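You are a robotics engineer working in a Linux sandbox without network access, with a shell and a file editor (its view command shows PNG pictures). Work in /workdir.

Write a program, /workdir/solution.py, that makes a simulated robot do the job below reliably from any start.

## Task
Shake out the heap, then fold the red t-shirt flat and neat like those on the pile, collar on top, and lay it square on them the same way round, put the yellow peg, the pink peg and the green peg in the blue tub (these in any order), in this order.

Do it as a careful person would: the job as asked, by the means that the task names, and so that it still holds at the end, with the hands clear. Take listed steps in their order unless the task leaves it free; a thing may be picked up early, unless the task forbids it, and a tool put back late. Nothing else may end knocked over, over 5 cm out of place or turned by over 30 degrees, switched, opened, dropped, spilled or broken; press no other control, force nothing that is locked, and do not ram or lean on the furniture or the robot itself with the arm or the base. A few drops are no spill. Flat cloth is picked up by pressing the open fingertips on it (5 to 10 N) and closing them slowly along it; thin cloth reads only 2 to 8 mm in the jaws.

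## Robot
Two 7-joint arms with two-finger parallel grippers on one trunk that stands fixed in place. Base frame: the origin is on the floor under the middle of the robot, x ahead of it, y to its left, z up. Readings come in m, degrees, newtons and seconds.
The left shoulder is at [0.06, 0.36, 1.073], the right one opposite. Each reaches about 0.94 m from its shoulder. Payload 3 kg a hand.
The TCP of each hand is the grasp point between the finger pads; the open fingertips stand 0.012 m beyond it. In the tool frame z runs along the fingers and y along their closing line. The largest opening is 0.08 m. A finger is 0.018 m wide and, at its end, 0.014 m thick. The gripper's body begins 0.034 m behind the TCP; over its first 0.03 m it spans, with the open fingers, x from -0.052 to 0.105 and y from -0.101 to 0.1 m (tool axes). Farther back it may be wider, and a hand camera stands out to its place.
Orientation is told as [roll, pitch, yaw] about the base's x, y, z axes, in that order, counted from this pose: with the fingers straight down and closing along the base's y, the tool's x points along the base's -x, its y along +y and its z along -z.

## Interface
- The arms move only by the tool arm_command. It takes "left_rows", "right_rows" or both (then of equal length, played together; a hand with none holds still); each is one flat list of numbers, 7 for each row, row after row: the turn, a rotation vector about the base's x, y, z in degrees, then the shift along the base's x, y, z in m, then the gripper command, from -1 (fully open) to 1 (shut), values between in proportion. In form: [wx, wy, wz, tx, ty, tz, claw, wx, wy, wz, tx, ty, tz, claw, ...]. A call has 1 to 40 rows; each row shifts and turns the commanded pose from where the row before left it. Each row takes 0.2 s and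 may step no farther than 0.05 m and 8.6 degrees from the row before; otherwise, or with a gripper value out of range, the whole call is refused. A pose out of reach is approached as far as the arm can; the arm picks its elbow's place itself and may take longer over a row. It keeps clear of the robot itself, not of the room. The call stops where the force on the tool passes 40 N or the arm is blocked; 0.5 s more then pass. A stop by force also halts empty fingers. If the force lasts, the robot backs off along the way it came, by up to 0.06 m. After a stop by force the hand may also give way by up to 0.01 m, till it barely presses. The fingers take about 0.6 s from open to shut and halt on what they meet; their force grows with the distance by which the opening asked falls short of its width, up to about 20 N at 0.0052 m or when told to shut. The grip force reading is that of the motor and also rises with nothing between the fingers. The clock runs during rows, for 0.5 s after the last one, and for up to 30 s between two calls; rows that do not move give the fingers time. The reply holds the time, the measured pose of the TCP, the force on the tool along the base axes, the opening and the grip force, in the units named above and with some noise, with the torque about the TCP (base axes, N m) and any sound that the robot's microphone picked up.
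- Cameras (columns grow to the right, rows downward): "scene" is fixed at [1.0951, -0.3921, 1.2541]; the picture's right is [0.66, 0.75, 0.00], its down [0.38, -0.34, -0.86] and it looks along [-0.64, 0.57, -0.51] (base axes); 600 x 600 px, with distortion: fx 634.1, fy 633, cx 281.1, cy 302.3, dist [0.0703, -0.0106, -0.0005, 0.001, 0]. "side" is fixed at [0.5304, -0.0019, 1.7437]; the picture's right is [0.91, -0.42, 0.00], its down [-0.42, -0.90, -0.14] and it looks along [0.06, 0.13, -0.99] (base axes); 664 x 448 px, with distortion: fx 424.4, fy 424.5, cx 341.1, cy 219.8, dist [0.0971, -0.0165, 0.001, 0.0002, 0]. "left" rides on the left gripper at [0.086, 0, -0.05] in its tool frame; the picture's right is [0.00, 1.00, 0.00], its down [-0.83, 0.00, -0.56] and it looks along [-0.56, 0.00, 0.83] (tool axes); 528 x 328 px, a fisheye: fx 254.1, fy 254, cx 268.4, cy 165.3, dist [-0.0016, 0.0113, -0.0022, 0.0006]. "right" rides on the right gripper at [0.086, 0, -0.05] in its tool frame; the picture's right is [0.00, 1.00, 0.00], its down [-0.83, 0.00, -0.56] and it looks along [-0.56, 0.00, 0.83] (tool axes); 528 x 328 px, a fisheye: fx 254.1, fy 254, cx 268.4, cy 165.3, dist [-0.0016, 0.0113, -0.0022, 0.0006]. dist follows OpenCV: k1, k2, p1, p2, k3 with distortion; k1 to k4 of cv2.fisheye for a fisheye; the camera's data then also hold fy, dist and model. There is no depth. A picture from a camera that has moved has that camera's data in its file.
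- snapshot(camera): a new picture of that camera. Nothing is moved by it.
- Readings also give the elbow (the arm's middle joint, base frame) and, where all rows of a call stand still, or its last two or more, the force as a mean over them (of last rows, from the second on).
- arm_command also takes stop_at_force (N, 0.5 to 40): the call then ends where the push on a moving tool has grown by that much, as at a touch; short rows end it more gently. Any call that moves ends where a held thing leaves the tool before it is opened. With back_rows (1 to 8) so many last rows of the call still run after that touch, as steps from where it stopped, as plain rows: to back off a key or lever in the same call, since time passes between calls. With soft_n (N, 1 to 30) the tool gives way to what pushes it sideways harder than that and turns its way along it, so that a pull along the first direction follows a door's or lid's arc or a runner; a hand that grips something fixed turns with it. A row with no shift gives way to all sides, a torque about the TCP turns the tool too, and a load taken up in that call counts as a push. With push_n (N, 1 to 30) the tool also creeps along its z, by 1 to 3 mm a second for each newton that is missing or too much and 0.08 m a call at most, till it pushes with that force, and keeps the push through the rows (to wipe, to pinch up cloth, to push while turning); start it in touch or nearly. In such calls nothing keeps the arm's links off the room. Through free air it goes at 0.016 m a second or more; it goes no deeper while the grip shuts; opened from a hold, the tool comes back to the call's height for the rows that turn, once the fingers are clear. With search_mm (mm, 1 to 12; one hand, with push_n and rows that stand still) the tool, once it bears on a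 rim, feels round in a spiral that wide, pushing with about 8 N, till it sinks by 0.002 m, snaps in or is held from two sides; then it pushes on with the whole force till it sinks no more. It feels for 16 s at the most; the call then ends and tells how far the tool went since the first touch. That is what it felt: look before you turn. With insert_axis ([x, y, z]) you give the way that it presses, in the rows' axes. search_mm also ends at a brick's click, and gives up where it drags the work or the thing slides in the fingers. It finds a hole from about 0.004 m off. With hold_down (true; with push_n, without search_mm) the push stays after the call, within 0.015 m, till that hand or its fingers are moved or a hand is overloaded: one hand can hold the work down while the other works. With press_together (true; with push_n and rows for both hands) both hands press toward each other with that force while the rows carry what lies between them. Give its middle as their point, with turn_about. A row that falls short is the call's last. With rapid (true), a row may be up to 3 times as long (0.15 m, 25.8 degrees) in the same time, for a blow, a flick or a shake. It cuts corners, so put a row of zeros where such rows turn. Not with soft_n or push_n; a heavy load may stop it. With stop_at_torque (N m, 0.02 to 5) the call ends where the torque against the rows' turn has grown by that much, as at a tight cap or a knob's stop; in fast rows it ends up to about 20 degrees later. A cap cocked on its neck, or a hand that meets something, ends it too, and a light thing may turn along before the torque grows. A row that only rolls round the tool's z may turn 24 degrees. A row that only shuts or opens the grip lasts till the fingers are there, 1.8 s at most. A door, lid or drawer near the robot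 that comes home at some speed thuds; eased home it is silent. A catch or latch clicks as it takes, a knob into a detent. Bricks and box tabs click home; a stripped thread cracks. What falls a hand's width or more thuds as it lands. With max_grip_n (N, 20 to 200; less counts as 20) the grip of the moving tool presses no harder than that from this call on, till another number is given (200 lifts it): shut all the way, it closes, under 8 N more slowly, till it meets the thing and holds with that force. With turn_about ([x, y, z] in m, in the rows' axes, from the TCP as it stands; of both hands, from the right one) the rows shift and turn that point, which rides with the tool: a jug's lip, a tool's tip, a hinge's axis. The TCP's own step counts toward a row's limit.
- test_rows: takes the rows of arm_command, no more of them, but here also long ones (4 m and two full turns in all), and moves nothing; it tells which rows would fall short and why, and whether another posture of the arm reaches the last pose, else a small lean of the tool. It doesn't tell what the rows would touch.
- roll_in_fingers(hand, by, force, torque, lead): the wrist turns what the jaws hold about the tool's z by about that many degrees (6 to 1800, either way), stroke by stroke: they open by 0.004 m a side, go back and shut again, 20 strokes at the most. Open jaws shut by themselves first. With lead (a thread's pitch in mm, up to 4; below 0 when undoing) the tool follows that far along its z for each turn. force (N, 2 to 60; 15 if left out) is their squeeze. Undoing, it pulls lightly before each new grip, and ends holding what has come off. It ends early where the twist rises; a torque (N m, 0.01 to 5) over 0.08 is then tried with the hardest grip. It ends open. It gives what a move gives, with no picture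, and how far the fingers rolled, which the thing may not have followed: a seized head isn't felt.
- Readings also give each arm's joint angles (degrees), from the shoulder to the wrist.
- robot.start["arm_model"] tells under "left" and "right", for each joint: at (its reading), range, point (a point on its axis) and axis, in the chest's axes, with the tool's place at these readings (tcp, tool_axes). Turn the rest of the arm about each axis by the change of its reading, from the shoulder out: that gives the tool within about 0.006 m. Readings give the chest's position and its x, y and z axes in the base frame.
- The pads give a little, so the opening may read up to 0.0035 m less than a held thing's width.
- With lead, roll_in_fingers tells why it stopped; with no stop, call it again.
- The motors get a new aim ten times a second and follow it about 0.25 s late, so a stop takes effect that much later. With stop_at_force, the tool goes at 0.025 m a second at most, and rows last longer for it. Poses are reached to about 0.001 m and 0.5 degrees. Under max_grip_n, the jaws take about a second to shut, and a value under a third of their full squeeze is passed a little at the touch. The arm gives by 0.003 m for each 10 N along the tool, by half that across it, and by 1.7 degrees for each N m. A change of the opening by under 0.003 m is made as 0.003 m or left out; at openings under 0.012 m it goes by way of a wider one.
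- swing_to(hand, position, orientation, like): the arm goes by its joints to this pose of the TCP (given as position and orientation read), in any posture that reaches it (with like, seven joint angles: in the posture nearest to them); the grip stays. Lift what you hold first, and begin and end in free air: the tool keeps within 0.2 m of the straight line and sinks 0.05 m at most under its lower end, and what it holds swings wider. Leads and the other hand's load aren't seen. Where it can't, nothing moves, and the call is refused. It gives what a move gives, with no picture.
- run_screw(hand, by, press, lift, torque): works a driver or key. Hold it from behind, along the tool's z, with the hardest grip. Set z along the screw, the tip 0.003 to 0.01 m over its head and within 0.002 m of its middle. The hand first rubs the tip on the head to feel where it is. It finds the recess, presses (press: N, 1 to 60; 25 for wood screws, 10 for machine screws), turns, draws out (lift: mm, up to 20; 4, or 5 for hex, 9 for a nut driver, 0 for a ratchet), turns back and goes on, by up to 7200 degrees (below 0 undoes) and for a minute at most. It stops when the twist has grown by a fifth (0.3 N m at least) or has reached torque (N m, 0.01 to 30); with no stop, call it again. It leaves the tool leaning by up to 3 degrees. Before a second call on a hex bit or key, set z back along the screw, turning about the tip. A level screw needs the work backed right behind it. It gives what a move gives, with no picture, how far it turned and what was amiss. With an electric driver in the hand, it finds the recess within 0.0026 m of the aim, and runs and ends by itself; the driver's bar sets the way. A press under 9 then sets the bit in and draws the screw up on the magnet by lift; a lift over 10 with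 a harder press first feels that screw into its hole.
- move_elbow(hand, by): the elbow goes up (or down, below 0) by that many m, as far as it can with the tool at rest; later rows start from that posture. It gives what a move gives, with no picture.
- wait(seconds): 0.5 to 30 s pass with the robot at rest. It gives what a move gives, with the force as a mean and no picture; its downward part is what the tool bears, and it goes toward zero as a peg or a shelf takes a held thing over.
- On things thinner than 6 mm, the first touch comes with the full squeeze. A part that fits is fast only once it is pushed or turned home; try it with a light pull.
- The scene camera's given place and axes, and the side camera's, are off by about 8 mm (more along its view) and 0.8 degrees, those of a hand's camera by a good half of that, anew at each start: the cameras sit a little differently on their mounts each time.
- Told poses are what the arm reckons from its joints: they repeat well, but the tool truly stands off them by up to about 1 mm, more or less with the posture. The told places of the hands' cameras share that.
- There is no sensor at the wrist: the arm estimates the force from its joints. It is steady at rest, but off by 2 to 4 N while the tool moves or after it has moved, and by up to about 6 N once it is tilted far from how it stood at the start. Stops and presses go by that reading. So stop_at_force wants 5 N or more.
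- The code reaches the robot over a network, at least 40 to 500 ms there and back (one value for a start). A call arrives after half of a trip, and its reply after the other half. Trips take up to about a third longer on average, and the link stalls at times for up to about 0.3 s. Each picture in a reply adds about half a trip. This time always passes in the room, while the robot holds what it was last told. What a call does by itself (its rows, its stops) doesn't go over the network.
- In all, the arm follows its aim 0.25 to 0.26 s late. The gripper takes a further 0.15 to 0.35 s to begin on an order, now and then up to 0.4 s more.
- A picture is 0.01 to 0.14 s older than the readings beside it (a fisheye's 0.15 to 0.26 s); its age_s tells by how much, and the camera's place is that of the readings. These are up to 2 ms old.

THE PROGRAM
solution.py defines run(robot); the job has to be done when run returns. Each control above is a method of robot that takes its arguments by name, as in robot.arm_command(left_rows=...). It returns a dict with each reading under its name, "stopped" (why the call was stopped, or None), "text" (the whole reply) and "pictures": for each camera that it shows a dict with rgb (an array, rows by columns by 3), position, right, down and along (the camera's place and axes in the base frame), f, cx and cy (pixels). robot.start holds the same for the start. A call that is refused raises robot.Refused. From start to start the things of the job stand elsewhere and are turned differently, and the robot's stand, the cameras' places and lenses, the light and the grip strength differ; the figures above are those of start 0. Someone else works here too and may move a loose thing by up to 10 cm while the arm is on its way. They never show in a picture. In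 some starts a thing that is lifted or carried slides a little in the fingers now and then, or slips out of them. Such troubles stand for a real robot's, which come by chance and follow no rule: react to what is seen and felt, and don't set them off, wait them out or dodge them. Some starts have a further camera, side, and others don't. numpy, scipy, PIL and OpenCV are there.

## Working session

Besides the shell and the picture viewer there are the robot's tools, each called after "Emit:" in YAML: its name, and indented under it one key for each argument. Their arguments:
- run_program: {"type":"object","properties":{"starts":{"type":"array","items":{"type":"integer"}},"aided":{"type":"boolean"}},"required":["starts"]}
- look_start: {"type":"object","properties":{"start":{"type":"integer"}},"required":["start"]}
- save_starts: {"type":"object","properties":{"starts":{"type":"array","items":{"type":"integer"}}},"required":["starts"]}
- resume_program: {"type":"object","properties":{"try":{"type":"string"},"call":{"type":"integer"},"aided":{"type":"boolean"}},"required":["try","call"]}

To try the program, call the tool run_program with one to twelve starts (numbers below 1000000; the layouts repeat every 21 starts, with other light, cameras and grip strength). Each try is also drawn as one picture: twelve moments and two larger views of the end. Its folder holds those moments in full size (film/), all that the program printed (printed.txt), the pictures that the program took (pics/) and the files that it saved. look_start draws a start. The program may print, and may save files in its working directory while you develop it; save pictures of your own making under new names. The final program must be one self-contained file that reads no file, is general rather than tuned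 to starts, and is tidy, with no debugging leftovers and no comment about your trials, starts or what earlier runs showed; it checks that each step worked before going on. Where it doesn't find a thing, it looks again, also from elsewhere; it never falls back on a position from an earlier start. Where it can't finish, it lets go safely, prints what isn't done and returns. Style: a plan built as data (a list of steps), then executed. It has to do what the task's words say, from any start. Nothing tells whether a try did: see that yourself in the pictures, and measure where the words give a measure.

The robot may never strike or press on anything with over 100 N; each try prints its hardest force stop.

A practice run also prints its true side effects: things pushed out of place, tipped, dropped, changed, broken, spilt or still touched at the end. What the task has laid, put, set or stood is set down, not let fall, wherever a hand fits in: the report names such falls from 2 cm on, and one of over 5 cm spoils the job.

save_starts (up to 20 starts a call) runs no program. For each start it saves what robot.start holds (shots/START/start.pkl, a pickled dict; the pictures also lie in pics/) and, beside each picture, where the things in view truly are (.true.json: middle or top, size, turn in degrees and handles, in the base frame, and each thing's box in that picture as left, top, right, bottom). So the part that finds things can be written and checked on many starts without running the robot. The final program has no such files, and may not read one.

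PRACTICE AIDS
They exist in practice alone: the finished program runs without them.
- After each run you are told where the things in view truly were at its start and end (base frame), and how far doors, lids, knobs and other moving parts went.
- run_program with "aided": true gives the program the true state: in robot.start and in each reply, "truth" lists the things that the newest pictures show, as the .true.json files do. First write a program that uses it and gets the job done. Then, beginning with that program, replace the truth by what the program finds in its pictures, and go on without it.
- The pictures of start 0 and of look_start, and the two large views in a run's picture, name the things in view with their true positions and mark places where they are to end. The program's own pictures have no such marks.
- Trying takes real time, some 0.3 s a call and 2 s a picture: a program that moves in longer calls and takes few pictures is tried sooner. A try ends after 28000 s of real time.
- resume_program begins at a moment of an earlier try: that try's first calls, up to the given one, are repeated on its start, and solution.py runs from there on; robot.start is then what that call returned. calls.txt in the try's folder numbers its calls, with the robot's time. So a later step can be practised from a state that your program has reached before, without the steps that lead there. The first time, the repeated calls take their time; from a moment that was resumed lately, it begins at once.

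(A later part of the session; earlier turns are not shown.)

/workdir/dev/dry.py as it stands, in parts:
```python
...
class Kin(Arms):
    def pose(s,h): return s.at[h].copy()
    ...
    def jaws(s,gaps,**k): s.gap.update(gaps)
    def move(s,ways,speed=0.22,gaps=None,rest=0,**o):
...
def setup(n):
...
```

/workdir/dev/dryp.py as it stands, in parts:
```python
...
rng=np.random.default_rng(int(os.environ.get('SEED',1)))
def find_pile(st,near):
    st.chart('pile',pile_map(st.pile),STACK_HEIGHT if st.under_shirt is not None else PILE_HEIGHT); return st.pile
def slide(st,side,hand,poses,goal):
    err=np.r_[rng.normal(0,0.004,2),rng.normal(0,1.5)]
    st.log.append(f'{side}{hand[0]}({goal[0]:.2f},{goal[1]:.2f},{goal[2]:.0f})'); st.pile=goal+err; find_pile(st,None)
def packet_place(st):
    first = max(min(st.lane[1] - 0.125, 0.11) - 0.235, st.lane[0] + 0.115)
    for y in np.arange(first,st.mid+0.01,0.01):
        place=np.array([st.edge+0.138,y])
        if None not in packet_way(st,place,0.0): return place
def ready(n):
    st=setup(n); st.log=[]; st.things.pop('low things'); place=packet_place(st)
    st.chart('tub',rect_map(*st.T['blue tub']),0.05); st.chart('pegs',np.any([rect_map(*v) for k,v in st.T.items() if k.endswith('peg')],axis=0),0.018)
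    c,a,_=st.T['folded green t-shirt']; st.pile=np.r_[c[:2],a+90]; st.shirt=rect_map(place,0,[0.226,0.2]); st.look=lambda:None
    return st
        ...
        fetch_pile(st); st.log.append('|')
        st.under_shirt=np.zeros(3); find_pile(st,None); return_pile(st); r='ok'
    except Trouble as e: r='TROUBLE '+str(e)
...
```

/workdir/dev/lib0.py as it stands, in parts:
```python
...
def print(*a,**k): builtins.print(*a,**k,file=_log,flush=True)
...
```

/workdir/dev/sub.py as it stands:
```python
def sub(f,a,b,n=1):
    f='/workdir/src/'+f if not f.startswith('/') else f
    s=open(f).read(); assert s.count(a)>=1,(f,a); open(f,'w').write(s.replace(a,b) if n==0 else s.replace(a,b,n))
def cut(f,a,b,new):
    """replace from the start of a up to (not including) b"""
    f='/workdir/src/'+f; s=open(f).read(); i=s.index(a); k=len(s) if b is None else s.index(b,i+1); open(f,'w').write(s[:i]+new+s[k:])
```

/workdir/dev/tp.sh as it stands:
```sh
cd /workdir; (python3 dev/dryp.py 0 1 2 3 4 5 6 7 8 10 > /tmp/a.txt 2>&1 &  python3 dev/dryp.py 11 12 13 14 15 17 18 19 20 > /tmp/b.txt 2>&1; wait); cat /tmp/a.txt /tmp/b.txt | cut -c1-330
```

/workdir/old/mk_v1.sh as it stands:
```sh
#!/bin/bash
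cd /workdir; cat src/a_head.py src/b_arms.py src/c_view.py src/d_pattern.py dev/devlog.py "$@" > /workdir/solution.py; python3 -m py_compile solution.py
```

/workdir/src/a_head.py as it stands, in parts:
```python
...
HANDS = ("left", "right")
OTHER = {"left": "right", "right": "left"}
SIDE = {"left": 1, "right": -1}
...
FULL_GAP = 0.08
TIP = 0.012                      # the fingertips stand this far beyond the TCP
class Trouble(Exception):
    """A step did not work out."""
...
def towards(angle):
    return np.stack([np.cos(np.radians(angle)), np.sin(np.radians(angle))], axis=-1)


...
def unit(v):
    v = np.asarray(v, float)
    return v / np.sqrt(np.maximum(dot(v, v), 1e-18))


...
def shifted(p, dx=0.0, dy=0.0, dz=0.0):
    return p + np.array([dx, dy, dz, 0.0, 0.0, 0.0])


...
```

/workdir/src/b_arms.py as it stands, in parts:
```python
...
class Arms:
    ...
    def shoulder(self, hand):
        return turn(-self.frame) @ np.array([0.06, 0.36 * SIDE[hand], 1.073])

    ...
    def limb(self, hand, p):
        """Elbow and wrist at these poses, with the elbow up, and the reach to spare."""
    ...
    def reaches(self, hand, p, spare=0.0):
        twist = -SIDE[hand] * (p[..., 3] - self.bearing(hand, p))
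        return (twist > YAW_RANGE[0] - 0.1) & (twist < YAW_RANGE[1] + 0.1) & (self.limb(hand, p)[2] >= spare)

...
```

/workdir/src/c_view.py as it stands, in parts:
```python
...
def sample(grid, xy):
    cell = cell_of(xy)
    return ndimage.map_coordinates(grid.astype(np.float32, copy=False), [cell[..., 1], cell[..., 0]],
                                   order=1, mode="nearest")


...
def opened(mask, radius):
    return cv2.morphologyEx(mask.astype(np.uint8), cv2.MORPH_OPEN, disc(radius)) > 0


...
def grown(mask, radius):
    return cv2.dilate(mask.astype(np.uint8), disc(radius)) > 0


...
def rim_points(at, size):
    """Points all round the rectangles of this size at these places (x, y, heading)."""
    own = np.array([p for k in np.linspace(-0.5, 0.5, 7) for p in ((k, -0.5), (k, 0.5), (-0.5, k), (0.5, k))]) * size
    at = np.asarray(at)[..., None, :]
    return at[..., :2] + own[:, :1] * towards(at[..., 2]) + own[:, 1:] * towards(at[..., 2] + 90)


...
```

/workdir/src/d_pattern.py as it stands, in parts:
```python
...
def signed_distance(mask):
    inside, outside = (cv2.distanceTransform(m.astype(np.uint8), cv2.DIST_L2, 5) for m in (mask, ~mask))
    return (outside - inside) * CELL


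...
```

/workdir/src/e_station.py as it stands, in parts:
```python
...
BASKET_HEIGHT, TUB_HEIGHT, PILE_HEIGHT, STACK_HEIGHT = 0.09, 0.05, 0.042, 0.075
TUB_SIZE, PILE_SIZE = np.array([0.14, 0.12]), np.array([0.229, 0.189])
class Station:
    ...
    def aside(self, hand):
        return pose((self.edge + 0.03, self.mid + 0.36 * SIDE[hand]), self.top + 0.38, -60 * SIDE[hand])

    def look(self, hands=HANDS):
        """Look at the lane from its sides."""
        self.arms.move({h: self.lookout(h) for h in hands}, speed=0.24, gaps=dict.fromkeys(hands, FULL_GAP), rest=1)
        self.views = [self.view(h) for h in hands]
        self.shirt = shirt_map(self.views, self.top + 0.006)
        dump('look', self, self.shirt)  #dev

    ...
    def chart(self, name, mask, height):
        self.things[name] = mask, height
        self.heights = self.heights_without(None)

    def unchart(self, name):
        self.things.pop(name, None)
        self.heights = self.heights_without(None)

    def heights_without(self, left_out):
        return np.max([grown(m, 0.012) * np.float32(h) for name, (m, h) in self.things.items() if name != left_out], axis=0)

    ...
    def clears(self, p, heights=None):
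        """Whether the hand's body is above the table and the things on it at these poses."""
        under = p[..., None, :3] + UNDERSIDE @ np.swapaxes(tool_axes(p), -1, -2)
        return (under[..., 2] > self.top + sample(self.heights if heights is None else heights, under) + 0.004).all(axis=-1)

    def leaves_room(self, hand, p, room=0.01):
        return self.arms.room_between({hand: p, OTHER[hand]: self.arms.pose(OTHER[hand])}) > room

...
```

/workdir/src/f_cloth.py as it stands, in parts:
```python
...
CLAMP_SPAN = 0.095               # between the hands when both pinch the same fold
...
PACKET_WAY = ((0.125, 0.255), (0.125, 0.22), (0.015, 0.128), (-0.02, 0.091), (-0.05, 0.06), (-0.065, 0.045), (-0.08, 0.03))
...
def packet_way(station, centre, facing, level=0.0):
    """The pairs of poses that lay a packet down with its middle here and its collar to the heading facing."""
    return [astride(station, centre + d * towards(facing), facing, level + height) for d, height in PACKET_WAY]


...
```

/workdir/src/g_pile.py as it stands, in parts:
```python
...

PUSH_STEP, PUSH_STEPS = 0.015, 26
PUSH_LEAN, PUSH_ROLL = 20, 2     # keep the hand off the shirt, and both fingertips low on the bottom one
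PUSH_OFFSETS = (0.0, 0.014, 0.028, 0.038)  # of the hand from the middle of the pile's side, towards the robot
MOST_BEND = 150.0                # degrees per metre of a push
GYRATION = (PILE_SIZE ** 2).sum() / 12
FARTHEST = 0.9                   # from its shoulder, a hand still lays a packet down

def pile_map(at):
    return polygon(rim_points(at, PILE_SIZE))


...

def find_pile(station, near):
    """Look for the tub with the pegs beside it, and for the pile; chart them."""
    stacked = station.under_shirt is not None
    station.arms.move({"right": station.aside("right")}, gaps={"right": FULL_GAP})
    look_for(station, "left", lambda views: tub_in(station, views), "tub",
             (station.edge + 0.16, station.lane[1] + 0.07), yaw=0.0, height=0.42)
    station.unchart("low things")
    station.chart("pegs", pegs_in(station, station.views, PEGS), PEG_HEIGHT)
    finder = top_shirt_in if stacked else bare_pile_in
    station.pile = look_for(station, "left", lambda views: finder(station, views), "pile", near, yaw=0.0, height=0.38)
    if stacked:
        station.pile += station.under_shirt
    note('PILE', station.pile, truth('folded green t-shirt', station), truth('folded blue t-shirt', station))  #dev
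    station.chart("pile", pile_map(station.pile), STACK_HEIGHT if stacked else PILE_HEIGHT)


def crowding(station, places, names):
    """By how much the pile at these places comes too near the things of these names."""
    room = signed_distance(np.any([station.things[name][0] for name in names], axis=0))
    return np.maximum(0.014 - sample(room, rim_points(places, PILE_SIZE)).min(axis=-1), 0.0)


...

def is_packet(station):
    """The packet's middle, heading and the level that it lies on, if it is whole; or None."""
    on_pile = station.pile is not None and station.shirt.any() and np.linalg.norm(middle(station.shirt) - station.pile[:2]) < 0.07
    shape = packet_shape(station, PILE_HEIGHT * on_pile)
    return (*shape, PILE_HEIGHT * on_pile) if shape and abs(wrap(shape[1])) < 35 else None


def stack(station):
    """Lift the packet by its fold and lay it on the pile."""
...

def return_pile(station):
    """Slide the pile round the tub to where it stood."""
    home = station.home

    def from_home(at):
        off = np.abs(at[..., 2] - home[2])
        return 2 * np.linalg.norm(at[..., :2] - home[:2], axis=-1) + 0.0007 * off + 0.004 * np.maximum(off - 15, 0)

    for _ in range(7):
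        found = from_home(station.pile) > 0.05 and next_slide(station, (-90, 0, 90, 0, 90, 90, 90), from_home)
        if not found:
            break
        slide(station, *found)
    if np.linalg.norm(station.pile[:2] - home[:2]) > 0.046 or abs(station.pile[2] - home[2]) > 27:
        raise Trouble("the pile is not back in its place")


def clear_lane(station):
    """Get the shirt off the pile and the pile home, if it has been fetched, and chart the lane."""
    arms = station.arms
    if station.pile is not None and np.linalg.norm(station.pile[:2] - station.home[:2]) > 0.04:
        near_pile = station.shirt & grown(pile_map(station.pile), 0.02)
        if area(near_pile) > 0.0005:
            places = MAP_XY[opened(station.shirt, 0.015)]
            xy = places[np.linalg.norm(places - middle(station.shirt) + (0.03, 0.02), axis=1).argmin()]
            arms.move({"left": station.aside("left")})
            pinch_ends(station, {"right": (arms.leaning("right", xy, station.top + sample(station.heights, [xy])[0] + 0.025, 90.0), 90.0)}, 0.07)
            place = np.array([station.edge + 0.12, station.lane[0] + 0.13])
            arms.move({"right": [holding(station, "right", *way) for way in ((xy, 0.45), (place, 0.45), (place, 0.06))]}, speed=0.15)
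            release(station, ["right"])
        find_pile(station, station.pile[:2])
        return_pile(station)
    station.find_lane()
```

```bash
cd /workdir && python3 -c "import scipy; print(scipy.__version__)" && python3 - <<'EOF'
exec(open('/workdir/dev/sub.py').read())
sub('g_pile.py','PUSH_STEP, PUSH_STEPS = 0.015, 26\n','')
sub('c_view.py','np.linspace(-0.5, 0.5, 7)','np.linspace(-0.5, 0.5, 13)')
cut('g_pile.py','def crowding','def is_packet','''def least_costly(cost, bounds):
    """The values within these bounds that cost least; cost takes an array of trials for each value."""
    return optimize.differential_evolution(lambda trials: cost(*trials), bounds, maxiter=35, popsize=16, seed=0,
                                           polish=False, vectorized=True, updating="deferred").x


def room_for_pile(station, *left_out):
    """A map of the distance from all else on the table."""
    return signed_distance(np.any([mask for name, (mask, _) in station.things.items() if name not in ("pile", *left_out)], axis=0))


def crowding(room, ways):
    """A cost for the pile's coming too near other things on these ways."""
    near = np.maximum(0.014 - sample(room, rim_points(ways, PILE_SIZE)).min(axis=-1), 0.0)
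    return (near + 100 * near ** 2).max(axis=-1) + 2 * near.mean(axis=-1)


def from_home(station, at):
    """A cost for the pile's being left at these places."""
    away, turned = np.linalg.norm(at[..., :2] - station.home[:2], axis=-1), np.abs(at[..., 2] - station.home[2])
    return away + 3 * np.maximum(away - 0.025, 0) + 0.0005 * turned + 0.004 * np.maximum(turned - 16, 0)


def push_way(start, length, first_bend, last_bend, steps=14):
    """The places that the pile passes as it is pushed from its right; with a length below 0, those it comes from."""
    step, bends = np.expand_dims(length / steps, -1), np.linspace(first_bend, last_bend, steps, axis=-1)
    onward = towards(start[..., 2:] + step * (bends.cumsum(axis=-1) - bends / 2) + 90)
    moves = step[..., None] * np.concatenate([onward, bends[..., None]], axis=-1)
    return start[..., None, :] + np.insert(moves, 0, 0.0, axis=-2).cumsum(axis=-2)


def push_options(station, ways, spare, heights):
    """Yields a hand, its poses with both fingertips at the pile's right side, and which steps of the ways they can push."""
    ahead, left = towards(ways[..., 2]), towards(ways[..., 2] + 90)
    lean, roll = np.radians([PUSH_LEAN, PUSH_ROLL])
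    z = station.top + 0.0025 + TIP * np.cos(lean) + 0.009 * np.sin(lean) + 0.054 * np.sin(roll)
    steps = np.diff(ways, axis=-2)
    centre_of_push = -GYRATION * np.radians(steps[..., 2]) / (np.linalg.norm(steps[..., :2], axis=-1) + 1e-9)
    for offset, hand in itertools.product(PUSH_OFFSETS, HANDS):
        xy = ways[..., :2] - ahead * offset - left * (PILE_SIZE[1] / 2 + 0.007 + TIP * np.sin(lean))
        poses = pose(xy, z, ways[..., 2] - 90 * SIDE[hand], left * PUSH_LEAN + ahead * PUSH_ROLL)
        good = station.arms.reaches(hand, poses, spare) & station.clears(poses, heights)
        yield hand, poses, good[..., 1:] & good[..., :-1] & (np.abs(offset - centre_of_push) < 0.03)


def push_costs(station, spare):
    """A function that gives the cost of pushing the pile along ways and leaving it at their ends."""
    room, heights = room_for_pile(station, "packet"), station.heights_without("pile", "packet")

    def costs(ways):
        pushable = np.any([good for _, _, good in push_options(station, ways, spare, heights)], axis=0)
        turning = np.abs(np.diff(ways[..., 2])).sum(axis=-1)
        return from_home(station, ways[..., -1, :]) + crowding(room, ways) + 0.05 * (~pushable).sum(axis=-1) + 0.0003 * turning

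    return costs


def stacking_place(station):
    """A place of the pile that both hands reach, and from which it can be pushed home."""
    costs, room = push_costs(station, 0.008), room_for_pile(station)

    def way_home(x, y, turned, *push):
        return push_way(station.home + np.stack([x, y, turned], axis=-1), *push)[..., ::-1, :]

    def cost(*values):
        ways = way_home(*values)
        at = ways[:, 0]
        far = at[:, :2] + PACKET_WAY[0][0] * towards(at[:, 2])
        farthest = np.max([np.linalg.norm(far + CLAMP_SPAN / 2 * towards(at[:, 2] + 90 * SIDE[h]) - station.arms.shoulder(h)[:2], axis=1)
                           for h in HANDS], axis=0)
        return (costs(ways) + crowding(room, at[:, None]) + 10 * np.maximum(farthest - FARTHEST, 0)
                + 0.003 * np.maximum(np.abs(at[:, 2]) - 20, 0))

    best = least_costly(cost, [(-0.04, 0.04)] * 2 + [(-25, 25), (-0.4, 0.0)] + [(-MOST_BEND, MOST_BEND)] * 2)
    note('SERIES', best, cost(*best[:, None]), way_home(*best)[[0, -1]])  #dev
    return way_home(*best)[0]


def drag_pile(station, goal):
    """Press both fingertips on the bare pile, and draw it round what is in the way."""
    arms, room, start = station.arms, room_for_pile(station), station.pile
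    share = np.linspace(0, 1, 13)[:, None]

    def way_with(*bulge):
        return start + (goal - start) * share + 4 * share * (1 - share) * np.stack(bulge, axis=-1)[..., None, :]

    way = way_with(*least_costly(lambda x, y, turned: crowding(room, way_with(x, y, turned)) + 0.05 * np.hypot(x, y) + 0.0002 * abs(turned),
                                 [(-0.08, 0.08), (-0.08, 0.08), (-12, 12)]))
    note('DRAG', way[[0, 6, -1]], crowding(room, way))  #dev
    for lean in range(0, 25, 4):
        poses = pose(way[:, :2] - 0.045 * towards(way[:, 2]), station.top + PILE_HEIGHT + TIP, way[:, 2], lean * towards(way[:, 2]))
        if arms.reaches("left", poses, 0.005).all():
            break
    arms.move({"left": [shifted(poses[0], dz=0.08), shifted(poses[0], dz=0.012)]}, speed=(0.2, 0.08), gaps={"left": FULL_GAP})
    for push, rows in ((6, 10), (16, 4)):
        arms.jaws({"left": FULL_GAP}, wait_rows=rows, push_n=push)
    arms.move({"left": shifted(poses[1:], dz=arms.pose("left")[2] - poses[0, 2])}, speed=0.04, rest=1, push_n=16)
    arms.move({"left": shifted(arms.pose("left"), dz=0.08)})


def fetch_pile(station):
    """Draw the pile past the tub, till both hands can lay the packet on it."""
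    station.chart("packet", opened(station.shirt, 0.01), 0.035)
    find_pile(station, (station.edge + 0.35, station.lane[1] + 0.12) if station.pile is None else station.pile[:2])
    if station.home is None:
        station.home = station.pile
    goal = stacking_place(station)
    for _ in range(4):
        off = station.pile - goal
        if np.hypot(*off[:2]) < 0.02 and abs(off[2]) < 5 and None not in packet_way(station, station.pile[:2], station.pile[2], PILE_HEIGHT):
            station.unchart("packet")
            return station.look()
        drag_pile(station, goal + np.append(-0.008 * unit(off[:2]), 0.0))
        station.pile = goal
        find_pile(station, goal[:2])
    raise Trouble("the pile can't be brought within reach")


''')
cut('g_pile.py','def return_pile','def clear_lane','''def push_pile(station, way):
    """Push the pile along as much of this way as one hand can."""
    arms = station.arms
    options = [(hand, poses, good.cumprod().sum()) for hand, poses, good in
               push_options(station, way, -0.003, station.heights_without("pile", "packet"))]
    hand, poses, count = max(options, key=lambda option: option[2])
    if count == 0:
        raise Trouble("no hand can push the pile on")
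    note('SLIDE', hand, poses[0], poses[count], 'goal', way[count])  #dev
    before, after = (shifted(poses[k], *(-0.02 * towards(way[k, 2] + 90))) for k in (0, count))
    if not all(station.leaves_room(hand, shifted(p, dz=dz), 0.03) for p in (before, after) for dz in (0.0, 0.15)):
        arms.move({OTHER[hand]: station.aside(OTHER[hand])})
    arms.move({hand: [shifted(before, dx=-0.03, dz=0.16), shifted(before, dz=0.08), shifted(before, dz=0.012), before]},
              speed=(0.22, 0.2, 0.1, 0.03), gaps={hand: FULL_GAP})
    arms.move({hand: [*poses[:count + 1], after, shifted(after, dx=-0.02, dz=0.14)]}, speed=[0.05] * (count + 2) + [0.15])
    station.pile = way[count]


def return_pile(station):
    """Push the pile round the tub to where it stood."""
    for _ in range(6):
        find_pile(station, station.pile[:2])
        costs = push_costs(station, -0.003)
        way = push_way(station.pile, *least_costly(lambda *push: costs(push_way(station.pile, *push)),
                                                   [(0.0, 0.42)] + [(-MOST_BEND, MOST_BEND)] * 2))
        if from_home(station, way[-1]) > from_home(station, station.pile) - 0.012:
            break
        push_pile(station, way)
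    if np.linalg.norm(station.pile[:2] - station.home[:2]) > 0.046 or abs(station.pile[2] - station.home[2]) > 27:
        raise Trouble("the pile is not back in its place")


''')
sub('g_pile.py','''        find_pile(station, station.pile[:2])
        return_pile(station)
''','''        return_pile(station)
''')
sub('e_station.py','''    def heights_without(self, left_out):
        return np.max([grown(m, 0.012) * np.float32(h) for name, (m, h) in self.things.items() if name != left_out], axis=0)''','''    def heights_without(self, *left_out):
        return np.max([grown(m, 0.012) * np.float32(h) for name, (m, h) in self.things.items() if name not in left_out], axis=0)''')
sub('e_station.py','self.heights_without(None)','self.heights_without()',0)
s=open('dev/dryp.py').read()
a=s.index('def find_pile'); b=s.index('def packet_place')
s=s[:a]+'''def find_pile(st,near):
    if st.fresh:
        st.pile=st.pile+np.r_[rng.normal(0,0.004,2),rng.normal(0,1.5)]; st.fresh=False
    st.log.append(f'({st.pile[0]:.3f},{st.pile[1]:.3f},{st.pile[2]:.0f})')
    st.chart('pile',pile_map(st.pile),STACK_HEIGHT if st.under_shirt is not None else PILE_HEIGHT); return st.pile
def note(*a):
    if a[0]=='SERIES': CUR[0].log.append(f'cost {a[2][0]:.3f}')
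    if a[0]=='DRAG': CUR[0].log.append(f'drag {a[2]:.3f}'); CUR[0].fresh=True
    if a[0]=='SLIDE': CUR[0].log.append(a[1][0]); CUR[0].fresh=True
CUR=[None]
'''+s[b:]
s=s.replace("st=setup(n); st.log=[];","st=setup(n); CUR[0]=st; st.fresh=False; st.log=[];").replace("np.zeros(3); find_pile(st,None); return_pile","np.zeros(3); return_pile")
open('dev/dryp.py','w').write(s)
EOF
cat dev/dry.py | head -70; cat dev/tp.sh; python3 dev/dryp.py 0 7
```

```text
1.16.1
"""kinematic dry run of the cloth and pile steps on the charted layouts, with made-up shirt shapes"""
exec(open('/workdir/dev/lib.py').read())
import sys
VERB=os.environ.get('V','').split(',')
def note(*a):
    if a[0].strip() in VERB: print('      ',*a)
class _S:
    truth={}
    def own(s): return None
_spy=[_S()]
def rect_map(c,a,s): return polygon(rim_points(np.r_[c[:2],a],np.array(s[:2])))
def chart_of(n): return pickle.load(open(sorted(glob.glob(f'/workdir/runs/03[2-3]_start{n}/chart.pkl'))[-1],'rb'))
class Kin(Arms):
    def pose(s,h): return s.at[h].copy()
    def opening(s,h): return 0.004 if s.gap[h]==0 else s.gap[h]
    def jaws(s,gaps,**k): s.gap.update(gaps)
    def move(s,ways,speed=0.22,gaps=None,rest=0,**o):
        s.gap.update(gaps or {}); ways={h:[s.at[h],*np.atleast_2d(w)] for h,w in ways.items()}
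        if o.get('stop_at_force')==5: ways={h:[w[0],shifted(w[0],dy=SIDE[h]*(s.span-(s.at['left'][1]-s.at['right'][1]))/2)] for h,w in ways.items()}
        bad={}
        for i in range(len(next(iter(ways.values())))-1):
            for t in np.linspace(0,1,7)[1:]:
                for h,w in ways.items():
                    p=s.at[h]=w[i]+(w[i+1]-w[i])*t; sp=s.limb(h,p)[2]
                    if sp<-0.008: bad['reach '+h]=min(bad.get('reach '+h,(0,)),(round(sp,3),i,tuple(p.round(2))))
                    tw=-SIDE[h]*(p[3]-s.bearing(h,p))
                    if not -100<tw<190: bad['twist '+h]=(round(tw),i)
                    u=p[:3]+UNDERSIDE@tool_axes(p).T; u=np.vstack([u,[p[:3]+tool_axes(p)@(0,k*(s.gap[h]/2+0.007),TIP-0.003) for k in(-1,1)]])
                    c=(u[:,2]-s.st.top-sample(s.true,u)*1.0)[sample(s.true,u)>0.01]
                    if len(c) and c.min()<0 and not s.sliding: bad['hit '+h]=min(bad.get('hit '+h,(0,)),(round(c.min(),3),i,tuple(p.round(2))))
                r=s.room_between(s.at)
                if r<-0.006: bad['room']=min(bad.get('room',(0,)),(round(r,3),i,t))
        if bad:
            import traceback; print('    !',[f.name for f in traceback.extract_stack()[-4:-1]],str(bad).replace('np.float64',''))
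        return False
def setup(n):
    d=chart_of(n); st=Station(NoRobot()); st.arms=a=Kin(NoRobot()); a.st=st; a.frame=d['frame']; a.span=0.5; a.sliding=False
    st.edge,st.lane,st.top=d['edge'],d['lane'],d['top']; st.T={k:(turn(-a.frame)@t['centre'],t.get('yaw',0)-a.frame,t['size']) for k,t in d['truth'].items() if 'size' in t and 'centre' in t}
    s0=station_of(glob.glob(f'/workdir/runs/03[2-3]_start{n}/v02*.pkl')[0]); s0.shirt=shirt_map(s0.views,s0.top+0.006); s0.lane=middle(s0.shirt)[1]+np.array([-.3,.3]); s0.chart_sides(*s0.views)
    for k,v in s0.things.items(): st.chart(k,*v)
    st.heap=s0.shirt; st.lane=s0.lane
    a.true=np.max([rect_map(*st.T[k])*np.float32(h) for k,h in(('washing basket',.09),('blue tub',.05),('folded green t-shirt',.042)) if k in st.T],axis=0)
    a.at={h:st.lookout(h) for h in HANDS}
    def look(hands=HANDS): a.move({h:st.lookout(h) for h in hands},gaps=dict.fromkeys(hands,FULL_GAP))
    st.look=look
    return st
def shape(origin,down,cut=None):
    half=np.array(CORNERS); c=np.vstack([half,half[::-1]*(1,-1)])
    if cut: c=cut(c)
    m=np.zeros(MAP_XY.shape[:2],np.uint8); return cv2.fillPoly(m,[np.round(cell_of(Lie(None,origin,down).place(*c.T))).astype(np.int32)],1)>0
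def print_on(st): return st.chest
def flat(st,x,y,down,up):
    st.shirt=shape((x,y),down); st.chest=(np.linalg.norm(MAP_XY-Lie(None,(x,y),down).place(.15,0),axis=2)<0.03)&up
def attempt(f,*a):
    try: return f(*a)
    except Trouble as e: print('    TROUBLE',f.__name__,e)
def cloth(st,rng):
    a=st.arms; st.holds={'left':-90,'right':90}; a.gap={h:0.0 for h in HANDS}; a.at=abreast(st,np.array([st.edge+.14,st.mid]),0.4,0.1); a.span=0.5
    lay_across(st)
    c=a.at['left'][:2]-0.205*towards(90+SLANT); o=c+towards(SLANT)*(0.42-0.275)+rng.normal(0,0.006,2)
    st.shirt=shape(o,180+SLANT,lambda c:np.maximum(c,(0.14,-9)))&(MAP_XY[...,0]>0.4)
    a.span=0.32; attempt(spread,st)
    for up,x,side in((False,0.15,1),(True,0.16,1),(True,0.235,-1)):
        y=a.lay[0]+0.404-a.lay[1]/2+rng.normal(0,0.008); flat(st,st.edge+x+rng.normal(0,0.01),y,-90+rng.normal(0,4),up)
        if side<0: st.shirt&=MAP_XY[...,0]<st.edge+x+0.16
        else: st.shirt&=MAP_XY[...,0]>st.edge+x-0.16
        a.at={h:st.lookout(h) for h in HANDS}
        if not up:
            a.span=0.36; keep=st.look
            def look(hands=HANDS): keep(hands); st.shirt=st.shirt&False
cd /workdir; (python3 dev/dryp.py 0 1 2 3 4 5 6 7 8 10 > /tmp/a.txt 2>&1 &  python3 dev/dryp.py 11 12 13 14 15 17 18 19 20 > /tmp/b.txt 2>&1; wait); cat /tmp/a.txt /tmp/b.txt | cut -c1-330
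    ! ['<module>', 'return_pile', 'push_pile'] {'hit left': ((-0.03), 12, ((0.81), (0.11), (0.76), (-118.85), (11.4), (16.55)))}
0 [0.89 0.19 5.75] (0.893,0.190,6) cost 0.435 drag 0.023 (0.759,0.015,-20) | (0.759,0.015,-20) r (0.837,0.167,-35) l (0.862,0.214,-27) off [ -0.03    0.024 -32.682] TROUBLE the pile is not back in its place 4s
    ! ['<module>', 'return_pile', 'push_pile'] {'hit left': ((-0.033), 14, ((0.83), (0.24), (0.76), (-98.11), (4.8), (19.51)))}
7 [ 0.87  0.34 21.25] (0.873,0.342,21) cost 0.121 drag 0.000 (0.784,0.086,-19) | (0.784,0.086,-19) l (0.860,0.347,-8) off [ -0.013   0.005 -28.868] TROUBLE the pile is not back in its place 4s
```

```bash
cd /workdir && sed -i 's/st.fresh=False; st.log=\[\];/st.fresh=False; st.arms.sliding=True; st.log=[];/' dev/dryp.py && cat > dev/t_p0.py <<'EOF'
exec(open('/workdir/dev/dryp.py').read().split("if __name__=='__main__':\n  for")[0])
n=int(sys.argv[1]); st=ready(n); st.chart('packet',st.shirt,0.035); st.home=st.pile; st.chart('pile',pile_map(st.pile),0.042)
print(st.lane,packet_place(st),st.T['blue tub'],st.home)
B=[]
def note(*a): B.append(a)
stacking_place(st); b=B[0][1]; print(B[0])
w=push_way(st.home+b[:3],*b[3:])[::-1]; room=room_for_pile(st)
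o=list(push_options(st,w,0.008,st.heights_without('pile','packet')))
for k in range(15):
    print(w[k],'gap %.3f'%sample(room,rim_points(w[k],PILE_SIZE)).min(),' '.join(('%s%4.0f%s'%(h[0],1000*st.arms.limb(h,p[k])[2],' c'[int(not st.clears(p[k],st.heights_without('pile','packet')))]))+('*' if k<14 and g[k] else ' ') for h,p,g in o))
print(None in packet_way(st,w[0,:2],w[0,2],PILE_HEIGHT))
EOF
python3 dev/t_p0.py 0; python3 dev/t_p0.py 7
```

```text
[-0.366  0.096] [ 0.659 -0.201] (array([0.64 , 0.195, 0.765]), np.float64(-57.25), [0.12, 0.14, 0.05]) [0.893 0.19  5.75 ]
('SERIES', array([  -0.039,    0.031,  -24.89 ,   -0.231,  141.256, -139.77 ]), array([0.445]), array([[  0.756,   0.012, -19.312],
       [  0.854,   0.221, -19.14 ]]))
[  0.756   0.012 -19.312] gap 0.007 l -30   r 111 * l -17   r 122 * l  -4   r 131 * l   5   r 138 *
[  0.762   0.028 -21.617] gap -0.004 l -18   r 106 * l  -5   r 116 * l   7   r 125 * l  17 * r 132 *
[  0.769   0.043 -23.565] gap -0.012 l  -9   r  99 * l   4   r 109 * l  17 * r 117 * l  27 * r 124 *
[  0.775   0.058 -25.157] gap -0.014 l  -1   r  91 * l  12 * r 100 * l  25 * r 108 * l  35 * r 114 *
[  0.782   0.073 -26.392] gap -0.013 l   5   r  82 * l  18 * r  90 * l  31 * r  98 * l  41   r 104  
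[  0.79    0.087 -27.271] gap -0.013 l   9 * r  71 * l  23 * r  79 * l  36 * r  87 * l  45   r  92  
[  0.798   0.102 -27.794] gap -0.014 l  12 * r  60 * l  25 * r  67 * l  39 * r  75 * l  48   r  80  
[  0.805   0.117 -27.96 ] gap -0.014 l  13 * r  47 * l  27 * r  55 * l  40 * r  62 * l  50   r  67  
[  0.813   0.131 -27.769] gap -0.015 l  13 * r  34 * l  27 * r  42 * l  40   r  49   l  50   r  54  
[  0.821   0.146 -27.222] gap -0.014 l  12 * r  20   l  26 * r  28 * l  39   r  35   l  48   r  40  
[  0.828   0.161 -26.319] gap -0.014 l  10   r   6   l  23 * r  13   l  37   r  21   l  46   r  26  
[  0.835   0.175 -25.059] gap -0.012 l   6   r  -9   l  20 * r  -1   l  33   r   6   l  43   r  12  
[  0.842   0.19  -23.442] gap -0.009 l   2   r -24   l  15 * r -16   l  29   r  -8   l  38   r  -3  
[  0.848   0.206 -21.469] gap -0.010 l  -3   r -40   l  10   r -32   l  24   r -24   l  33   r -18  
[  0.854   0.221 -19.14 ] gap -0.010 l  -9   r -57   l   4   r -48   l  18   r -39   l  27   r -33  
False
[-0.312  0.224] [ 0.657 -0.136] (array([0.64 , 0.299, 0.765]), np.float64(-93.75), [0.12, 0.14, 0.05]) [ 0.873  0.342 21.25 ]
('SERIES', array([ -0.027,   0.008, -24.959,  -0.283,  96.758,  10.67 ]), array([0.122]), array([[  0.78 ,   0.076, -18.909],
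       [  0.846,   0.35 ,  -3.709]]))
[  0.78    0.076 -18.909] gap 0.016 l -10   r  66 * l   3   r  76 * l  16 * r  85 * l  25   r  92  
[  0.786   0.095 -18.693] gap 0.013 l  -6   r  53 * l   7   r  63 * l  20   r  72   l  30   r  79  
[  0.793   0.114 -18.343] gap 0.008 l  -2   r  39 * l  11 * r  49 * l  24   r  58   l  33   r  65  
[  0.799   0.133 -17.86 ] gap 0.007 l   1   r  25 * l  14 * r  35 * l  27   r  44   l  36   r  50  
[  0.805   0.153 -17.243] gap 0.004 l   3   r  10   l  16 * r  20   l  29   r  29   l  38   r  36  
[  0.811   0.172 -16.492] gap 0.004 l   4   r  -4   l  17 * r   5   l  31   r  14   l  40   r  21  
[  0.817   0.191 -15.607] gap 0.005 l   5   r -20   l  18 * r -10   l  31   r  -1   l  41   r   6  
[  0.822   0.211 -14.588] gap 0.005 l   5   r -36   l  18 * r -26   l  32   r -17   l  41   r -10  
[  0.827   0.231 -13.435] gap 0.006 l   5   r -52   l  18 * r -42   l  31   r -33   l  41   r -26  
[  0.831   0.25  -12.149] gap 0.007 l   4   r -68   l  17 * r -58   l  31   r -49   l  40   r -42  
[  0.835   0.27  -10.729] gap 0.007 l   3   r -85   l  16 * r -75   l  30   r -65   l  39   r -58  
[ 0.839  0.29  -9.175] gap 0.008 l   2   r-101   l  15 * r -91   l  28   r -81   l  37   r -74  
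[ 0.842  0.31  -7.487] gap 0.010 l  -0   r-118   l  13 * r-108   l  26   r -98   l  36   r -91  
[ 0.844  0.33  -5.665] gap 0.013 l  -3   r-135   l  11 * r-125   l  24   r-114   l  33   r-107  
[ 0.846  0.35  -3.709] gap 0.016 l  -5   r-152   l   8   r-141   l  21   r-131   l  31   r-123  
False
```

```bash
cd /workdir && python3 - <<'EOF'
exec(open('/workdir/dev/sub.py').read())
cut('g_pile.py','PUSH_LEAN, PUSH_ROLL','MOST_BEND','''PUSH_LEAN = 22                   # keeps the hand off the shirt, and the fingertips low on the bottom one
# By the direction of a push, counted from that heading: how far to the left of its middle the hand may be.
PUSH_OFFSETS = {0: (0.0, -0.02), 90: (0.0, 0.014, 0.027, 0.038)}
LEAST_PUSH = 0.012
''')
sub('g_pile.py','FARTHEST = 0.9 ','''PUSH_BOUNDS = [(0.0, 0.12), (0.0, 0.42), (-MOST_BEND, MOST_BEND), (-MOST_BEND, MOST_BEND)]
FARTHEST = 0.9 ''')
cut('g_pile.py','def push_way','def drag_pile','''def push_legs(start, outward, length, first_bend, last_bend, steps=12):
    """By the direction of the push, the places that the pile passes as it goes outward and then on a curve to the left."""
    onward = np.insert(towards(start[..., 2]), 2, 0.0, axis=-1)
    out = np.linspace(start, start + np.expand_dims(outward, -1) * onward, 3, axis=-2)
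    step, bends = np.expand_dims(length / steps, -1), np.linspace(first_bend, last_bend, steps, axis=-1)
    onward = towards(start[..., 2:] + step * (bends.cumsum(axis=-1) - bends / 2) + 90)
    moves = step[..., None] * np.concatenate([onward, bends[..., None]], axis=-1)
    return {0: out, 90: out[..., -1:, :] + np.insert(moves, 0, 0.0, axis=-2).cumsum(axis=-2)}


def push_options(station, side, ways, spare, heights):
    """Yields a hand, its poses with both fingertips against the pile, and which steps of the ways they can push."""
    onward, across = towards(ways[..., 2] + side), towards(ways[..., 2] + side + 90)
    cos, sin = towards(PUSH_LEAN)
    steps = np.diff(ways, axis=-2)
    centre_of_push = -GYRATION * np.radians(steps[..., 2]) / (np.linalg.norm(steps[..., :2], axis=-1) + 1e-9)
    for offset, hand in itertools.product(PUSH_OFFSETS[side], HANDS):
        xy = ways[..., :2] + across * offset - onward * (PILE_SIZE[side // 90] / 2 + 0.006 + TIP * sin)
        poses = pose(xy, station.top + 0.003 + TIP * cos + 0.009 * sin, ways[..., 2] + side - 180 * (hand == "left"), onward * PUSH_LEAN)
        good = station.arms.reaches(hand, poses, spare) & station.clears(poses, heights)
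        yield hand, poses, good[..., 1:] & good[..., :-1] & (np.abs(offset - centre_of_push) < 0.03)


def leg_length(ways):
    return np.linalg.norm(ways[..., -1, :2] - ways[..., 0, :2], axis=-1)


def push_costs(station, spare):
    """A function that gives the cost of pushing the pile along legs and leaving it at their end."""
    room, heights = room_for_pile(station, "packet"), station.heights_without("pile", "packet")

    def costs(legs):
        total = from_home(station, legs[90][..., -1, :]) + crowding(room, legs[90]) + 0.0003 * np.abs(np.diff(legs[90][..., 2])).sum(axis=-1)
        for side, ways in legs.items():
            pushable = np.any([good for _, _, good in push_options(station, side, ways, spare, heights)], axis=0)
            total += np.minimum(leg_length(ways) / LEAST_PUSH, 1) * (0.012 + 0.1 * (~pushable).sum(axis=-1))
        return total

    return costs


def stacking_place(station):
    """A place of the pile that both hands reach, and from which it can be pushed home."""
    costs, room = push_costs(station, 0.008), room_for_pile(station)

    def legs_home(x, y, angle, *push):
        legs = push_legs(np.stack([x, y, angle], axis=-1), *push)
        shift = (legs[0][..., :1, :] - legs[90][..., -1:, :] + station.home) * (1, 1, 0)
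        return {side: ways + shift for side, ways in legs.items()}

    def cost(*values):
        legs = legs_home(*values)
        at = legs[0][:, 0]
        far = at[:, :2] + PACKET_WAY[0][0] * towards(at[:, 2])
        farthest = np.max([np.linalg.norm(far + CLAMP_SPAN / 2 * towards(at[:, 2] + 90 * SIDE[h]) - station.arms.shoulder(h)[:2], axis=1)
                           for h in HANDS], axis=0)
        return costs(legs) + crowding(room, at[:, None]) + 10 * np.maximum(farthest - FARTHEST, 0)

    best = least_costly(cost, [(-0.04, 0.04), (-0.04, 0.04), (-24, 15), *PUSH_BOUNDS])
    note('SERIES', best, cost(*best[:, None]), legs_home(*best)[0][0], legs_home(*best)[90][[0, -1]])  #dev
    return legs_home(*best)[0][0]


''')
cut('g_pile.py','def push_pile','    if np.linalg.norm(station.pile[:2] - station.home[:2]) > 0.046','''def push_pile(station, side, way):
    """Push the pile along as much of this way as one hand can."""
    arms = station.arms
    options = [(hand, poses, good.cumprod().sum()) for hand, poses, good in
               push_options(station, side, way, -0.003, station.heights_without("pile", "packet"))]
    hand, poses, count = max(options, key=lambda option: option[2])
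    if count == 0:
        raise Trouble("no hand can push the pile on")
    note('SLIDE', hand, side, poses[0], poses[count], 'goal', way[count])  #dev
    before, after = (shifted(poses[k], *(-0.02 * towards(way[k, 2] + side))) for k in (0, count))
    if not all(station.leaves_room(hand, shifted(p, dz=dz), 0.03) for p in (before, after) for dz in (0.0, 0.15)):
        arms.move({OTHER[hand]: station.aside(OTHER[hand])})
    arms.move({hand: [shifted(before, dx=-0.03, dz=0.16), shifted(before, dz=0.08), shifted(before, dz=0.012), before]},
              speed=(0.22, 0.2, 0.1, 0.03), gaps={hand: FULL_GAP})
    arms.move({hand: [*poses[:count + 1], after, shifted(after, dx=-0.02, dz=0.14)]}, speed=[0.05] * (count + 2) + [0.15])
    station.pile = way[count]


def return_pile(station):
    """Push the pile round the tub to where it stood."""
    for _ in range(6):
        find_pile(station, station.pile[:2])
        costs = push_costs(station, -0.003)
        legs = push_legs(station.pile, *least_costly(lambda *push: costs(push_legs(station.pile + 0 * push[0][:, None], *push)), PUSH_BOUNDS))
        if from_home(station, legs[90][-1]) > from_home(station, station.pile) - LEAST_PUSH:
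            break
        side = 0 if leg_length(legs[0]) > LEAST_PUSH else 90
        push_pile(station, side, legs[side])
''')
sub('g_pile.py','maxiter=35, popsize=16','maxiter=10 * len(bounds), popsize=14')
s=open('dev/dryp.py').read().replace("a[1][0])","a[1][0]+str(a[2]))"); open('dev/dryp.py','w').write(s)
EOF
bash dev/tp.sh
```

```text
0 [0.89 0.19 5.75] (0.893,0.190,6) cost 0.184 drag 0.019 (0.758,0.010,-4) | (0.758,0.010,-4) l0 (0.816,0.009,-4) r90 (0.856,0.159,-21) l90 (0.869,0.188,-22) off [ -0.024  -0.002 -28.186] TROUBLE the pile is not back in its place 13s
1 [0.85 0.23 3.75] (0.850,0.226,4) cost 0.059 drag 0.013 (0.767,0.056,-17) | (0.767,0.056,-17) l0 (0.799,0.046,-18) r90 (0.829,0.150,-16) l90 (0.849,0.232,-13) off [ -0.001   0.005 -16.987] ok 9s
2 [  0.87   0.24 -18.  ] (0.873,0.237,-18) cost 0.021 drag 0.009 (0.738,-0.007,-21) | (0.738,-0.007,-21) r90 (0.828,0.156,-31) l90 (0.881,0.232,-26) off [ 0.008 -0.005 -7.698] ok 10s
3 [ 0.89  0.27 -5.  ] (0.889,0.269,-5) cost 0.037 drag 0.000 (0.753,0.061,-22) | (0.753,0.061,-22) l0 (0.798,0.035,-22) r90 (0.845,0.147,-22) l90 (0.891,0.266,-19) off [  0.002  -0.003 -14.472] ok 14s
4 [ 0.87  0.27 10.  ] (0.871,0.268,10) cost 0.081 drag 0.000 (0.775,0.071,-22) | (0.775,0.071,-22) l90 (0.850,0.281,-9) off [ -0.021   0.013 -19.072] ok 8s
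5 [ 0.89  0.38 -3.  ] (0.891,0.378,-3) cost 0.119 drag 0.059 (0.784,0.101,-24) | (0.784,0.101,-24) l90 (0.894,0.374,-13) off [  0.003  -0.004 -10.092] ok 9s
6 [0.88 0.25 1.25] (0.883,0.253,1) cost 0.072 drag 0.004 (0.767,0.015,-8) | (0.767,0.015,-8) l0 (0.798,0.012,-9) r90 (0.824,0.139,-18) l90 (0.846,0.202,-22) l90 (0.866,0.264,-15) off [ -0.017   0.011 -16.725] ok 11s
7 [ 0.87  0.34 21.25] (0.873,0.342,21) cost 0.130 drag 0.000 (0.772,0.085,-16) | (0.772,0.085,-16) l0 (0.800,0.077,-18) r90 (0.827,0.163,-15) l90 (0.850,0.246,-15) l90 (0.872,0.328,-13) off [ -0.     -0.014 -34.109] TROUBLE the pile is not back in its place 12s
8 [  0.86   0.31 -16.  ] (0.863,0.312,-16) cost 0.014 drag 0.005 (0.780,0.079,-19) | (0.780,0.079,-19) l90 (0.860,0.294,-19) l90 (0.865,0.316,-20) off [ 0.002  0.004 -3.674] ok 11s
10 [0.88 0.33 3.  ] (0.881,0.332,3) cost 0.058 drag 0.013 (0.730,0.113,-15) | (0.730,0.113,-15) l0 (0.812,0.089,-14) r90 (0.828,0.152,-14) l90 (0.834,0.164,-18) l90 (0.888,0.331,-15) off [  0.007  -0.001 -17.763] ok 12s
11 [ 0.85  0.21 -6.75] (0.847,0.214,-7) cost 0.031 drag 0.003 (0.728,0.032,-18) | (0.728,0.032,-18) l0 (0.781,0.017,-18) r90 (0.828,0.167,-18) l90 (0.846,0.215,-17) off [ -0.001   0.001 -10.523] ok 14s
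12 [0.84 0.22 6.5 ] (0.841,0.222,6) cost 0.059 drag 0.011 (0.770,0.034,-11) | (0.770,0.034,-11) r90 (0.812,0.165,-16) l90 (0.823,0.227,-10) off [ -0.018   0.005 -16.021] ok 9s
13 [0.89 0.38 6.  ] (0.894,0.379,6) cost 0.068 drag 0.000 (0.688,0.103,-2) | (0.688,0.103,-2) l0 (0.797,0.091,-2) l0 (0.816,0.091,-2) r90 (0.834,0.160,-11) off [ -0.06   -0.219 -17.187] TROUBLE no hand can push the pile on 11s
14 [  0.89   0.25 -13.  ] (0.893,0.249,-13) cost 0.035 drag 0.014 (0.744,0.026,-13) | (0.744,0.026,-13) l0 (0.800,0.006,-13) r90 (0.850,0.145,-24) l90 (0.894,0.245,-23) off [ 0.001 -0.004 -9.678] ok 9s
15 [ 0.89  0.32 -4.  ] (0.892,0.321,-4) cost 0.079 drag 0.031 (0.729,0.147,-10) | (0.729,0.147,-10) off [-0.163 -0.174 -6.08 ] TROUBLE no hand can push the pile on 5s
17 [  0.86   0.34 -11.  ] (0.858,0.335,-11) cost 0.015 drag 0.010 (0.785,0.089,-19) | (0.785,0.089,-19) l90 (0.855,0.338,-12) off [-0.003  0.003 -1.347] ok 7s
18 [ 0.89  0.28 -7.  ] (0.887,0.281,-7) cost 0.382 drag 0.069 (0.776,0.018,-1) | (0.776,0.018,-1) l0 (0.818,0.012,-1) r90 (0.841,0.154,-17) l90 (0.844,0.176,-20) l90 (0.862,0.224,-23) l90 (0.887,0.289,-22) off [  0.      0.008 -15.422] ok 13s
19 [0.87 0.38 3.25] (0.872,0.378,3) cost 0.033 drag 0.000 (0.723,0.108,-15) | (0.723,0.108,-15) l0 (0.811,0.084,-17) r90 (0.825,0.131,-15) r90 (0.832,0.144,-17) l90 (0.894,0.376,-13) off [  0.021  -0.002 -15.875] ok 18s
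20 [ 0.85  0.23 -0.5 ] (0.853,0.231,-0) cost 0.042 drag 0.004 (0.742,0.017,-12) | (0.742,0.017,-12) l0 (0.797,0.007,-12) r90 (0.815,0.120,-13) r90 (0.827,0.167,-20) l90 (0.851,0.230,-15) off [ -0.002  -0.001 -14.663] ok 17s
```

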